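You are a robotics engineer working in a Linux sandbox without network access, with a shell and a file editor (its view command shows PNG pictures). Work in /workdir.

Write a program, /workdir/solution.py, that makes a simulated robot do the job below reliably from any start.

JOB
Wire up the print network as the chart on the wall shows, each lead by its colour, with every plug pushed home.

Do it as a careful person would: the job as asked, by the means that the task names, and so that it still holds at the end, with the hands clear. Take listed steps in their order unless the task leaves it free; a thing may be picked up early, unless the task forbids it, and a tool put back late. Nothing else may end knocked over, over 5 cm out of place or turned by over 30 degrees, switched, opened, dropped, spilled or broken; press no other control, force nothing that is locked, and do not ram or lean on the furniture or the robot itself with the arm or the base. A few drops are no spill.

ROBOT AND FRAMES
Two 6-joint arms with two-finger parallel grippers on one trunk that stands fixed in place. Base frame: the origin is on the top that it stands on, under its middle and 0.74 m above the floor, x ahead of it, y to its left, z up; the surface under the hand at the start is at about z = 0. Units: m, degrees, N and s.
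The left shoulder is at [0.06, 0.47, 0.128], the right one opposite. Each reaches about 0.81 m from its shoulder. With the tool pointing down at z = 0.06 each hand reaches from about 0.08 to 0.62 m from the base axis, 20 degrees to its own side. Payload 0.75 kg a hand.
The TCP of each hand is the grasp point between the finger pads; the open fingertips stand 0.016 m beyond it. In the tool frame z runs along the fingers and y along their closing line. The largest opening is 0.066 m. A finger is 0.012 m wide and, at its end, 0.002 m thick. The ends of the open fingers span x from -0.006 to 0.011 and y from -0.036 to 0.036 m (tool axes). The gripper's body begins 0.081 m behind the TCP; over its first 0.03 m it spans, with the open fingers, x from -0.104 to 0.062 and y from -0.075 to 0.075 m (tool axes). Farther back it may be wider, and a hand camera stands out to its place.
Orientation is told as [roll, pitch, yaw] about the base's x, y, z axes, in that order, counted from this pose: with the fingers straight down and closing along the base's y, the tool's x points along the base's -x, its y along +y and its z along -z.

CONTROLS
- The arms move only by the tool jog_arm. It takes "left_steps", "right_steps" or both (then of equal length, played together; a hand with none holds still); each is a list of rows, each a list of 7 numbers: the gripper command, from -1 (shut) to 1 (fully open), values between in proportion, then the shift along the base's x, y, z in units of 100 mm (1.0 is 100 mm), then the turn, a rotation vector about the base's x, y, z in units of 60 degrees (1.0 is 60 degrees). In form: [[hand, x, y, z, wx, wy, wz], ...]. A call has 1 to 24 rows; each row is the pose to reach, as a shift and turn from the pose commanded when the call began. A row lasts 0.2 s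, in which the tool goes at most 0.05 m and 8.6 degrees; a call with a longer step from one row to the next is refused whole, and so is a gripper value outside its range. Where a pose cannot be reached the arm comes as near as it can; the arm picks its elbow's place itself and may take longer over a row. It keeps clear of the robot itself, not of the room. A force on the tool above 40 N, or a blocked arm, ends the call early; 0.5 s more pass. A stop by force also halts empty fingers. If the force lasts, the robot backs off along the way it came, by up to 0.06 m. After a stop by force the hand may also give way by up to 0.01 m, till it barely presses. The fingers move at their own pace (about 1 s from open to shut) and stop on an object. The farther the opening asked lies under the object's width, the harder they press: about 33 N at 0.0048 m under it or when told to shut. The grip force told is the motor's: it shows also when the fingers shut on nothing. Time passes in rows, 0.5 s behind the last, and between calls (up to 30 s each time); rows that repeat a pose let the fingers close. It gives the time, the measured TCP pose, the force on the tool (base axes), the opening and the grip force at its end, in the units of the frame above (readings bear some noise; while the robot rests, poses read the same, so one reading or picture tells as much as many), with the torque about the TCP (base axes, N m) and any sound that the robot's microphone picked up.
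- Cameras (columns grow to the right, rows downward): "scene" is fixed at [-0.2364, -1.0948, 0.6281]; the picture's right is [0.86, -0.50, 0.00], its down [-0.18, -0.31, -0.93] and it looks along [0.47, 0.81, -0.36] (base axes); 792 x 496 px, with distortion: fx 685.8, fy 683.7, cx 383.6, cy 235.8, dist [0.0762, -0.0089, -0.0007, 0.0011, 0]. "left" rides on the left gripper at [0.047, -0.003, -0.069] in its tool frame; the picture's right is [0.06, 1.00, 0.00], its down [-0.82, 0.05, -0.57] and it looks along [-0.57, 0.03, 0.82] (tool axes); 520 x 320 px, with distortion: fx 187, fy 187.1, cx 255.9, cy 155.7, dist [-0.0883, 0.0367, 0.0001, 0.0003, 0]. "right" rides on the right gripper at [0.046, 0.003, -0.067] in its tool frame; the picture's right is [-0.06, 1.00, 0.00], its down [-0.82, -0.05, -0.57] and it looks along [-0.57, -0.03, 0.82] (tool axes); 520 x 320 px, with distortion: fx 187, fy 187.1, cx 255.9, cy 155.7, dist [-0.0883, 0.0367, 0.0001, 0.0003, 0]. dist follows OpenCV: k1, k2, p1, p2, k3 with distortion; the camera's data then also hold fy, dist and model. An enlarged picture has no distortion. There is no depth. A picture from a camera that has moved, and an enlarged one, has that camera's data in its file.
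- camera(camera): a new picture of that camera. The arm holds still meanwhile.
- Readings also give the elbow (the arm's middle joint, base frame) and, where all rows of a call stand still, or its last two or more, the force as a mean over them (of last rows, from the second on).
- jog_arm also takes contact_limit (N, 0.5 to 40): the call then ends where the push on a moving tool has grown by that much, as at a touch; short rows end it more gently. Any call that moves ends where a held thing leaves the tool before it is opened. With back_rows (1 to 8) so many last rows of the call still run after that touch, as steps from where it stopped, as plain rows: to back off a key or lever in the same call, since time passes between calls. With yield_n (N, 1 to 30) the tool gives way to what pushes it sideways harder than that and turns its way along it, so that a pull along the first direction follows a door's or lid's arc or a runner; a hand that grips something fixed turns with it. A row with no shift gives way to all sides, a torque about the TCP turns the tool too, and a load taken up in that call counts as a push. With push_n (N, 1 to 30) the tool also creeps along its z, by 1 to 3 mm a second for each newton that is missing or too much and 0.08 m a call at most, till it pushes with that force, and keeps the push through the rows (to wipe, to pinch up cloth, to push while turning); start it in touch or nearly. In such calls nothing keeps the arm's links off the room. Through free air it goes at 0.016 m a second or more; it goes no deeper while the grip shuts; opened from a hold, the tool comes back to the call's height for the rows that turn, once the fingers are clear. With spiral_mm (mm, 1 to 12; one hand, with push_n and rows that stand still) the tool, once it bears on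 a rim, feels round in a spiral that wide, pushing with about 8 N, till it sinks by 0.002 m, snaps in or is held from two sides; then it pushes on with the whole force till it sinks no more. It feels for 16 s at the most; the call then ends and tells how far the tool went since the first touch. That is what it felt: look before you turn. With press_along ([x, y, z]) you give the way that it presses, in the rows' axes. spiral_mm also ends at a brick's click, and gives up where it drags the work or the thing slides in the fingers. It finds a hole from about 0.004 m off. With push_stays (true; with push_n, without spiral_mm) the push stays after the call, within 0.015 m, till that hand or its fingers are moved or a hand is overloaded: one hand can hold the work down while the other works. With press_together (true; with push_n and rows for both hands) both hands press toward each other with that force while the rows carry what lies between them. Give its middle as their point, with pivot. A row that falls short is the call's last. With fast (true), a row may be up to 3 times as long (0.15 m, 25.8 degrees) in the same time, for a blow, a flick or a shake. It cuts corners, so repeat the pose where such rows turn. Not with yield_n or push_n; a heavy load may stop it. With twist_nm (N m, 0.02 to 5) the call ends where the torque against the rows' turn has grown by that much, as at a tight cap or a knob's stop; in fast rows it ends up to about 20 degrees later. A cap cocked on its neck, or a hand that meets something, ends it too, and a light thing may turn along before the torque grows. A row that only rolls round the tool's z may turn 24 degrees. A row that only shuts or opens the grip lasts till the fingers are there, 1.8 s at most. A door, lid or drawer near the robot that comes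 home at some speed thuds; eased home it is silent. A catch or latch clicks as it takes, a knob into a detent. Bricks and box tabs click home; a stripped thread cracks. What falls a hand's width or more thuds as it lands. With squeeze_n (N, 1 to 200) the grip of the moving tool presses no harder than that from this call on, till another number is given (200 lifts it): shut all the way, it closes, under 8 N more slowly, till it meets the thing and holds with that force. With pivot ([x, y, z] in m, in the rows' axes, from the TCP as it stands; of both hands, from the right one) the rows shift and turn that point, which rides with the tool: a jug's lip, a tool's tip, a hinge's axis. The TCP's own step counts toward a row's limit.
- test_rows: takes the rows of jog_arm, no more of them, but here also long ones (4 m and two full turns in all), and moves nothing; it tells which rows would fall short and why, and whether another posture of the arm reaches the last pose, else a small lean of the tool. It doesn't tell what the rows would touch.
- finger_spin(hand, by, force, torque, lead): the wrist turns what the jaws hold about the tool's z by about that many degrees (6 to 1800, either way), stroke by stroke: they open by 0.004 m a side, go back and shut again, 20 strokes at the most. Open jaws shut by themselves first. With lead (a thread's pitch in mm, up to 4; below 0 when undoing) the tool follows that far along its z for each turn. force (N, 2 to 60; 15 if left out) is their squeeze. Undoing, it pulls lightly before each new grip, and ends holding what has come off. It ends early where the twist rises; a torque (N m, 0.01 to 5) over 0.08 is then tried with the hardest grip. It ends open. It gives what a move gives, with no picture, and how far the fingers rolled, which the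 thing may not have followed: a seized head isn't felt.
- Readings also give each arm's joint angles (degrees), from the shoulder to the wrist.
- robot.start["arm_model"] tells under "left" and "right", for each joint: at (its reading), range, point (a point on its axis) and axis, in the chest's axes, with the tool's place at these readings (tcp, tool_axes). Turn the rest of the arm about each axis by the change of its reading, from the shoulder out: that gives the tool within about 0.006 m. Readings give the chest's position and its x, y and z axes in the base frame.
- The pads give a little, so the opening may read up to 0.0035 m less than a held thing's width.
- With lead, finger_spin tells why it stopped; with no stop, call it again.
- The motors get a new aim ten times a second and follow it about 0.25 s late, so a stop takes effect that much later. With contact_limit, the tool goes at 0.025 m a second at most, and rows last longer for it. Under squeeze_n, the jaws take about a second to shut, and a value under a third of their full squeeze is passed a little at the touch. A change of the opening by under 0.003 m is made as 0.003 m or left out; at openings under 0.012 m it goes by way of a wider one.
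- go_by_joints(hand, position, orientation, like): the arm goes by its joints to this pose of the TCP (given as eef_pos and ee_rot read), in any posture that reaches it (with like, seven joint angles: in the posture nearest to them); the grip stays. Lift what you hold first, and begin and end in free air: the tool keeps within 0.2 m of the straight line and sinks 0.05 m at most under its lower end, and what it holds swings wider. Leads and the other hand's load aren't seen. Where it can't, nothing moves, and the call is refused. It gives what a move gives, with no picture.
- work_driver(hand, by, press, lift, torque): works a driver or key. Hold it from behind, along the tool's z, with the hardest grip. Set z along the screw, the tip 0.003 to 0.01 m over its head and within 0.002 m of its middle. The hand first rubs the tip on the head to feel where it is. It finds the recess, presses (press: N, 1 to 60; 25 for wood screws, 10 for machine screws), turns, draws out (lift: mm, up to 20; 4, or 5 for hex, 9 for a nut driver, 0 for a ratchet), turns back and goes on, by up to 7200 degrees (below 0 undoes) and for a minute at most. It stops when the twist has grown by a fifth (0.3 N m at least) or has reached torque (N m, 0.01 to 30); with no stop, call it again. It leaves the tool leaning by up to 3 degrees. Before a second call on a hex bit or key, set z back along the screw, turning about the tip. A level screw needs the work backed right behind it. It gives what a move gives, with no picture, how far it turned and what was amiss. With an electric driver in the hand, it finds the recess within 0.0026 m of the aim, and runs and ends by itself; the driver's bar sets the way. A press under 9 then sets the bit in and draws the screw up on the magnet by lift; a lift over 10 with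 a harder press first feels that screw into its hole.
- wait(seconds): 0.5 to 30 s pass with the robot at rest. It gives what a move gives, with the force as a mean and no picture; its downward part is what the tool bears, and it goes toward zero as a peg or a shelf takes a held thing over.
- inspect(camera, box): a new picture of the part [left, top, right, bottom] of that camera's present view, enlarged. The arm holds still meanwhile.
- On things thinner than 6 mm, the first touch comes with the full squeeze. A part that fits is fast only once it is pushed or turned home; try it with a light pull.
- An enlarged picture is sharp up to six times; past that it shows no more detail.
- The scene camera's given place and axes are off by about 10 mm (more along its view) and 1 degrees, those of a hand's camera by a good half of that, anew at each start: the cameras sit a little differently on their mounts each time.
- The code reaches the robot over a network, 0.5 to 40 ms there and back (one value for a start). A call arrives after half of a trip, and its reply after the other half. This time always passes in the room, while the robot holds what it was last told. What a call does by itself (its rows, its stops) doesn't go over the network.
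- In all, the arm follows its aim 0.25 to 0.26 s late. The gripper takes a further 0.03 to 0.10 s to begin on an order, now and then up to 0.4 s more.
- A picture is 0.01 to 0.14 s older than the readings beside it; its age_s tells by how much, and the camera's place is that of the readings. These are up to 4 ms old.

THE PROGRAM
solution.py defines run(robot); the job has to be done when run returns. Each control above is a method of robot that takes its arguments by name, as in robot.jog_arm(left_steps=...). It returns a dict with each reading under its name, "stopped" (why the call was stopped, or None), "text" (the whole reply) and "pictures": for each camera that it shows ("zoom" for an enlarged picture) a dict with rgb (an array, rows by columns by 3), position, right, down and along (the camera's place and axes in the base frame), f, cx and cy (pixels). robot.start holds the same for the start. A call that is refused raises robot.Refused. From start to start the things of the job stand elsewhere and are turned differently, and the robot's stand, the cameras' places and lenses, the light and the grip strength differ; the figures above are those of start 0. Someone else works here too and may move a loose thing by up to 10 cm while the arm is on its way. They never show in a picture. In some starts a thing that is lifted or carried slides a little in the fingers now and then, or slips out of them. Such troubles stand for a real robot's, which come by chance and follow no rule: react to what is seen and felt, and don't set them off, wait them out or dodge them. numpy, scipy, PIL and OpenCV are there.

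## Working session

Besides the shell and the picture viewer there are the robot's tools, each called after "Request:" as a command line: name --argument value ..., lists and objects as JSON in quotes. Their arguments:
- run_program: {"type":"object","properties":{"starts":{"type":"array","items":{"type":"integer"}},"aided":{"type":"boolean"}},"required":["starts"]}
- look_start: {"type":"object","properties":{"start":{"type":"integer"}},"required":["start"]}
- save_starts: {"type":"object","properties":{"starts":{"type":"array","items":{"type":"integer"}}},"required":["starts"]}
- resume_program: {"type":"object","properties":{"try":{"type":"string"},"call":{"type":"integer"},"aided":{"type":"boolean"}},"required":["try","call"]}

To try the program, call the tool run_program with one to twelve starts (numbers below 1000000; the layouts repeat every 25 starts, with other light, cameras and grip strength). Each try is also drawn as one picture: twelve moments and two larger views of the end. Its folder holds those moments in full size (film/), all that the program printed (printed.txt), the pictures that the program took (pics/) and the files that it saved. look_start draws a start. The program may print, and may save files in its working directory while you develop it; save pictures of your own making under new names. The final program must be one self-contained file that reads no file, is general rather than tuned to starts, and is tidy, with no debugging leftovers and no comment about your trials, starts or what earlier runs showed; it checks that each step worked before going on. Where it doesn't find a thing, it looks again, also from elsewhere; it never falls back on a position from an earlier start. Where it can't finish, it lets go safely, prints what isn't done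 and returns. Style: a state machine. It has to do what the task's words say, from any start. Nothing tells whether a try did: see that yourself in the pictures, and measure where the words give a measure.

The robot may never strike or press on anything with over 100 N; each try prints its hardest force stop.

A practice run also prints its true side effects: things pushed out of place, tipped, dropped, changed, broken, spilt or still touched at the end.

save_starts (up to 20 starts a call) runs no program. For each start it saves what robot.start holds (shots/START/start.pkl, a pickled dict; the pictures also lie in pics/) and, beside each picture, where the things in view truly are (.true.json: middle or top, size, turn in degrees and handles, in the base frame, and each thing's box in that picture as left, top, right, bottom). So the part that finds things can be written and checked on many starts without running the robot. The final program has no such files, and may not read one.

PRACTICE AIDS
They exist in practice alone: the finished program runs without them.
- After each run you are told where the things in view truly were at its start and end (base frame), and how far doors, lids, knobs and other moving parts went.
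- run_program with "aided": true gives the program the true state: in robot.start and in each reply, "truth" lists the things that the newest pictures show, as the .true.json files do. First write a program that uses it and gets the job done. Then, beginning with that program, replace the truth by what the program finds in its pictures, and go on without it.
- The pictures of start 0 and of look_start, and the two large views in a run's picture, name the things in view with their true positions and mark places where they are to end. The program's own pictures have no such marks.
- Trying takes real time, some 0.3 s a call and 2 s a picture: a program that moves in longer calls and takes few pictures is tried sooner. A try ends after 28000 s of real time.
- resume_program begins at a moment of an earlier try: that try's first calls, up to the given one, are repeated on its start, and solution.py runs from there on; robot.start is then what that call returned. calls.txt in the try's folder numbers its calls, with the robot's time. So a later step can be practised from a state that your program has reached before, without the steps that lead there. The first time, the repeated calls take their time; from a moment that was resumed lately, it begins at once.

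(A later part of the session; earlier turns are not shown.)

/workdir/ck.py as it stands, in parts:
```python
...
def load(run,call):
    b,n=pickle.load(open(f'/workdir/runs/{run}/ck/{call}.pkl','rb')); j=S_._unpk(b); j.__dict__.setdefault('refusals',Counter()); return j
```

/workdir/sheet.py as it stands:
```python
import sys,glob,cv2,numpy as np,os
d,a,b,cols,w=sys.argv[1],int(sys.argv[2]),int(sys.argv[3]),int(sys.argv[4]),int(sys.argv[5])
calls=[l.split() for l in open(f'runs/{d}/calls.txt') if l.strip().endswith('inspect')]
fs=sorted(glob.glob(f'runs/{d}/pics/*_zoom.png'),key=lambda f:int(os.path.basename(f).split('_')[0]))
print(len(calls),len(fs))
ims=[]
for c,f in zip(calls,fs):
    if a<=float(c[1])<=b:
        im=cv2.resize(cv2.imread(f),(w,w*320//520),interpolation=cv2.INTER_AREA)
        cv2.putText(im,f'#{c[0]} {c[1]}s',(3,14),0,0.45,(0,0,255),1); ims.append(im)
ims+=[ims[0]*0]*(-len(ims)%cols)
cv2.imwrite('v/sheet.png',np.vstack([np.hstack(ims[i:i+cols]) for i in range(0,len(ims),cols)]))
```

View /workdir/v/fin1.png

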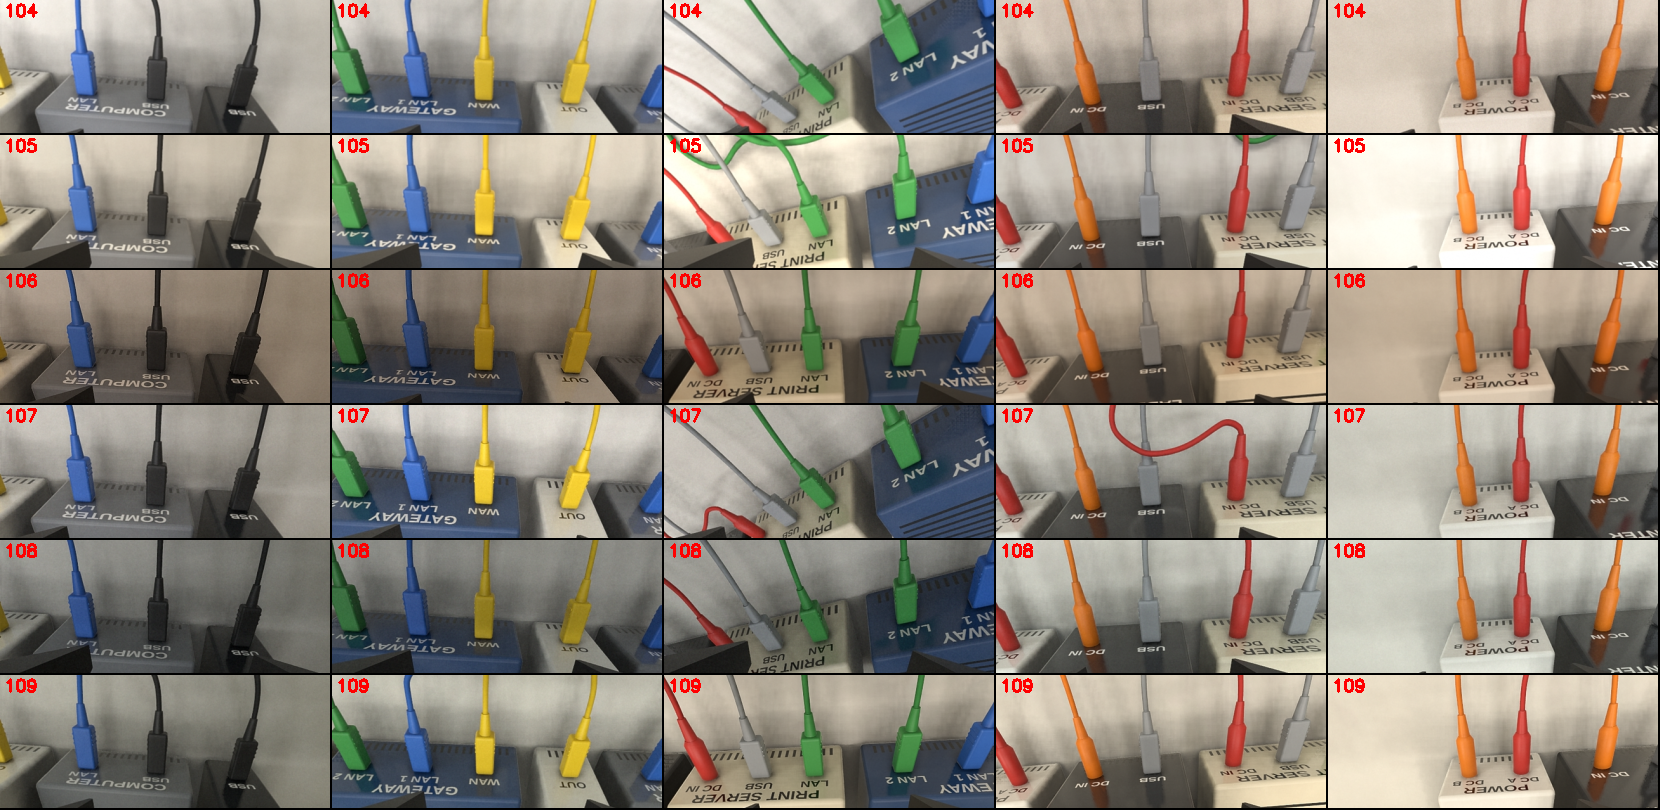

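View /workdir/v/fin2.png

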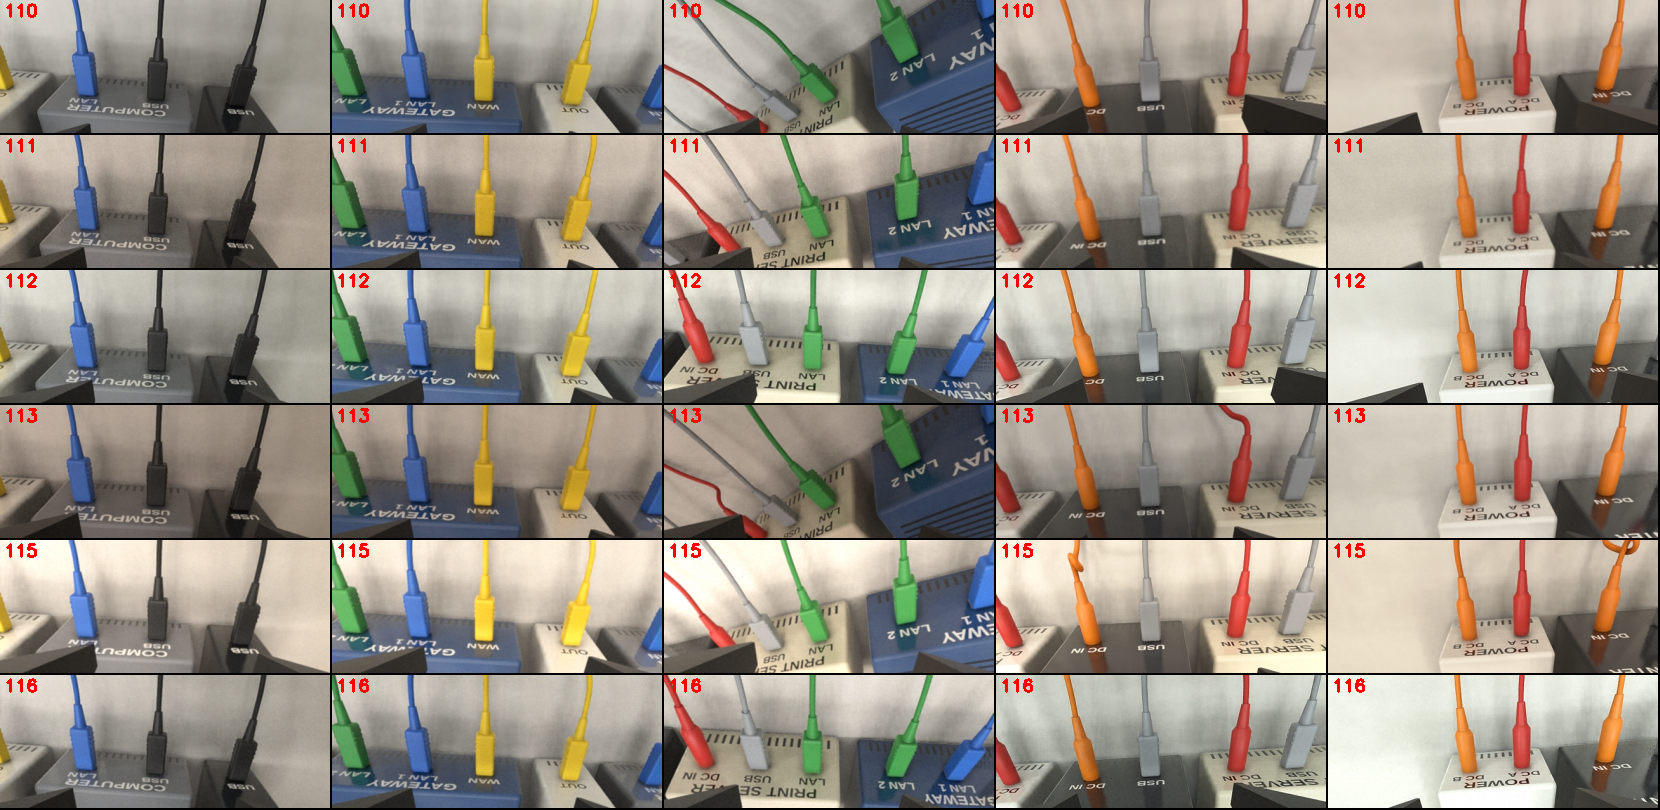

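View /workdir/runs/065_start115/film.png

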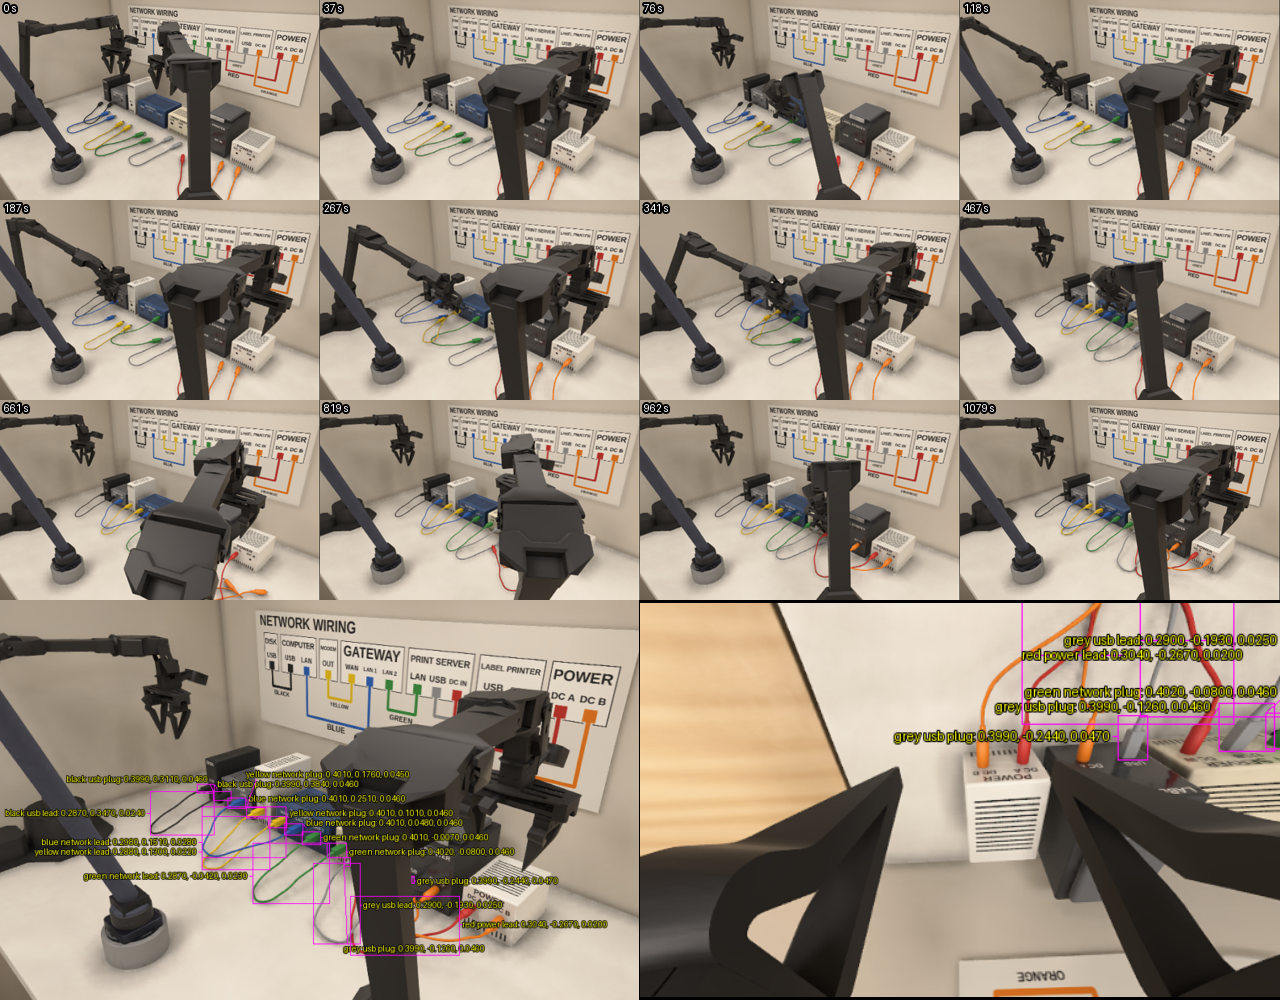

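```bash
cd /workdir && python3 sheet.py 065_start115 470 690 6 290; md5sum solution.py final_a.py runs/064_start89/solution.py runs/065_start115/solution.py; cat runs/06[45]_*/printed.txt | sed -E 's/ \(.*\)//' | sort | uniq -c; for d in runs/06[45]_*; do echo -n "$(basename $d):$(grep -c . $d/printed.txt) "; done
```

```text
163 163
374eb4426554ad7c23deb2e4958687c6  solution.py
374eb4426554ad7c23deb2e4958687c6  final_a.py
374eb4426554ad7c23deb2e4958687c6  runs/064_start89/solution.py
374eb4426554ad7c23deb2e4958687c6  runs/065_start115/solution.py
      7 approach: the plug is not where it was
      3 examine: the plug has slid too far in the fingers
      2 grasp: something is in the hand's way
      4 grasp: the fingers don't hold the plug
      2 lift: a cord is caught between the fingers
     15 take_cord: no place to take the cord
      5 take_cord: the fingers don't hold the cord alone
064_start100:0 064_start101:2 064_start102:0 064_start103:1 064_start89:1 064_start92:0 064_start93:1 064_start94:1 064_start95:1 064_start97:0 064_start98:0 064_start99:1 065_start104:1 065_start105:0 065_start106:0 065_start107:0 065_start108:2 065_start109:3 065_start110:0 065_start111:1 065_start112:0 065_start113:0 065_start115:22 065_start116:1 
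```

View /workdir/v/sheet.png

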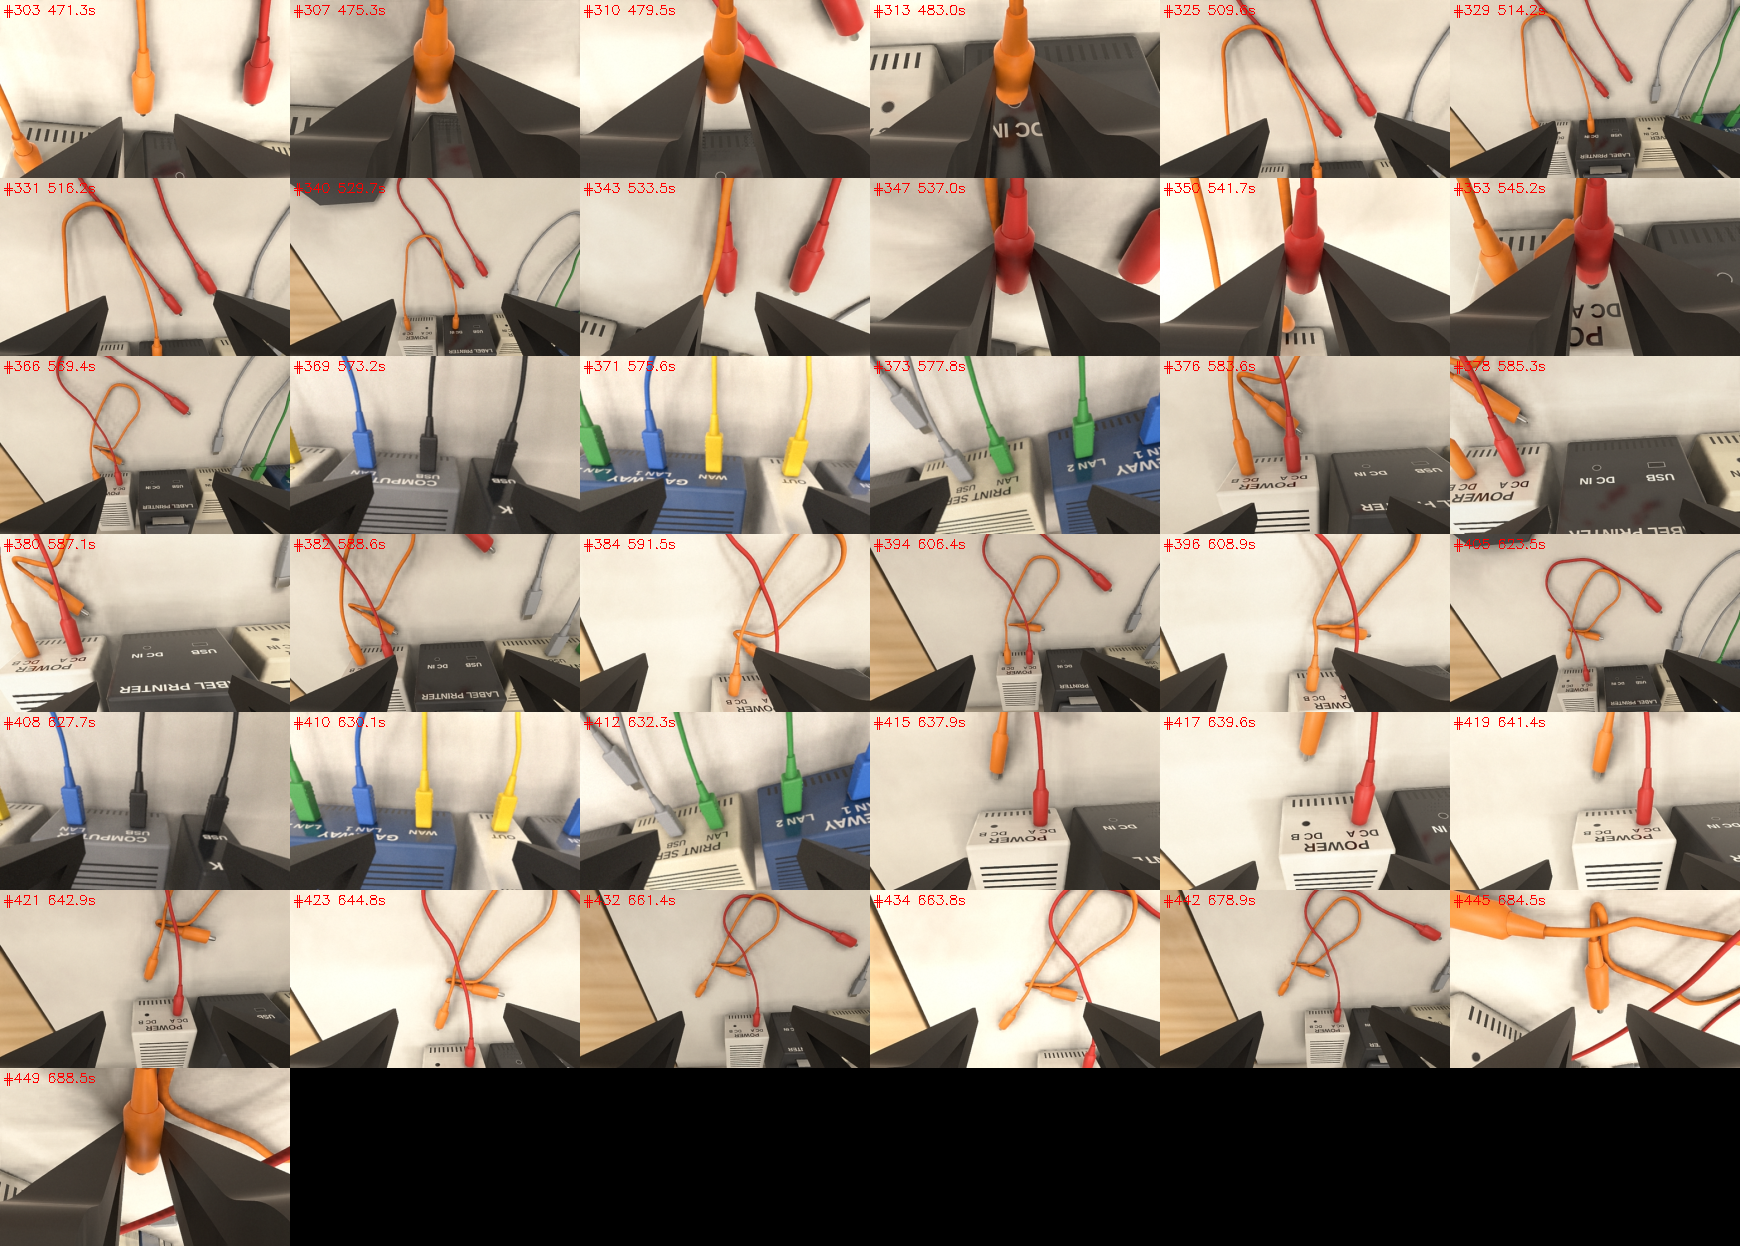

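```bash
cd /workdir && python3 - <<'EOF'
import glob,json,os
for d in sorted(glob.glob('runs/06[45]_*'),key=lambda d:int(d.split('start')[1])):
    fs=sorted(glob.glob(d+'/pics/*_zoom.json'),key=lambda f:int(os.path.basename(f).split('_')[0]))
    js=[json.load(open(f)) for f in fs]
    near=js[0]['f']; s=''
    for j in js:
        r=j['f']/near
        s+='h' if r>1.1 else 'w' if r<0.9 else ('C' if j['position'][2]>0.185 else 'a')
    s=s[s.index('h'):]
    print(d[5:],'check views before the closing pass:',s.rstrip('C').count('C'),'closing:',len(s)-len(s.rstrip('C')))
EOF
```

```text
064_start89 check views before the closing pass: 0 closing: 5
064_start92 check views before the closing pass: 0 closing: 5
064_start93 check views before the closing pass: 0 closing: 5
064_start94 check views before the closing pass: 0 closing: 5
064_start95 check views before the closing pass: 0 closing: 5
064_start97 check views before the closing pass: 0 closing: 5
064_start98 check views before the closing pass: 0 closing: 5
064_start99 check views before the closing pass: 0 closing: 5
064_start100 check views before the closing pass: 0 closing: 5
064_start101 check views before the closing pass: 0 closing: 5
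064_start102 check views before the closing pass: 0 closing: 5
064_start103 check views before the closing pass: 0 closing: 5
065_start104 check views before the closing pass: 0 closing: 5
065_start105 check views before the closing pass: 0 closing: 5
065_start106 check views before the closing pass: 0 closing: 5
065_start107 check views before the closing pass: 0 closing: 5
065_start108 check views before the closing pass: 0 closing: 5
065_start109 check views before the closing pass: 0 closing: 5
065_start110 check views before the closing pass: 0 closing: 5
065_start111 check views before the closing pass: 0 closing: 5
065_start112 check views before the closing pass: 0 closing: 5
065_start113 check views before the closing pass: 0 closing: 5
065_start115 check views before the closing pass: 12 closing: 5
065_start116 check views before the closing pass: 0 closing: 5
```

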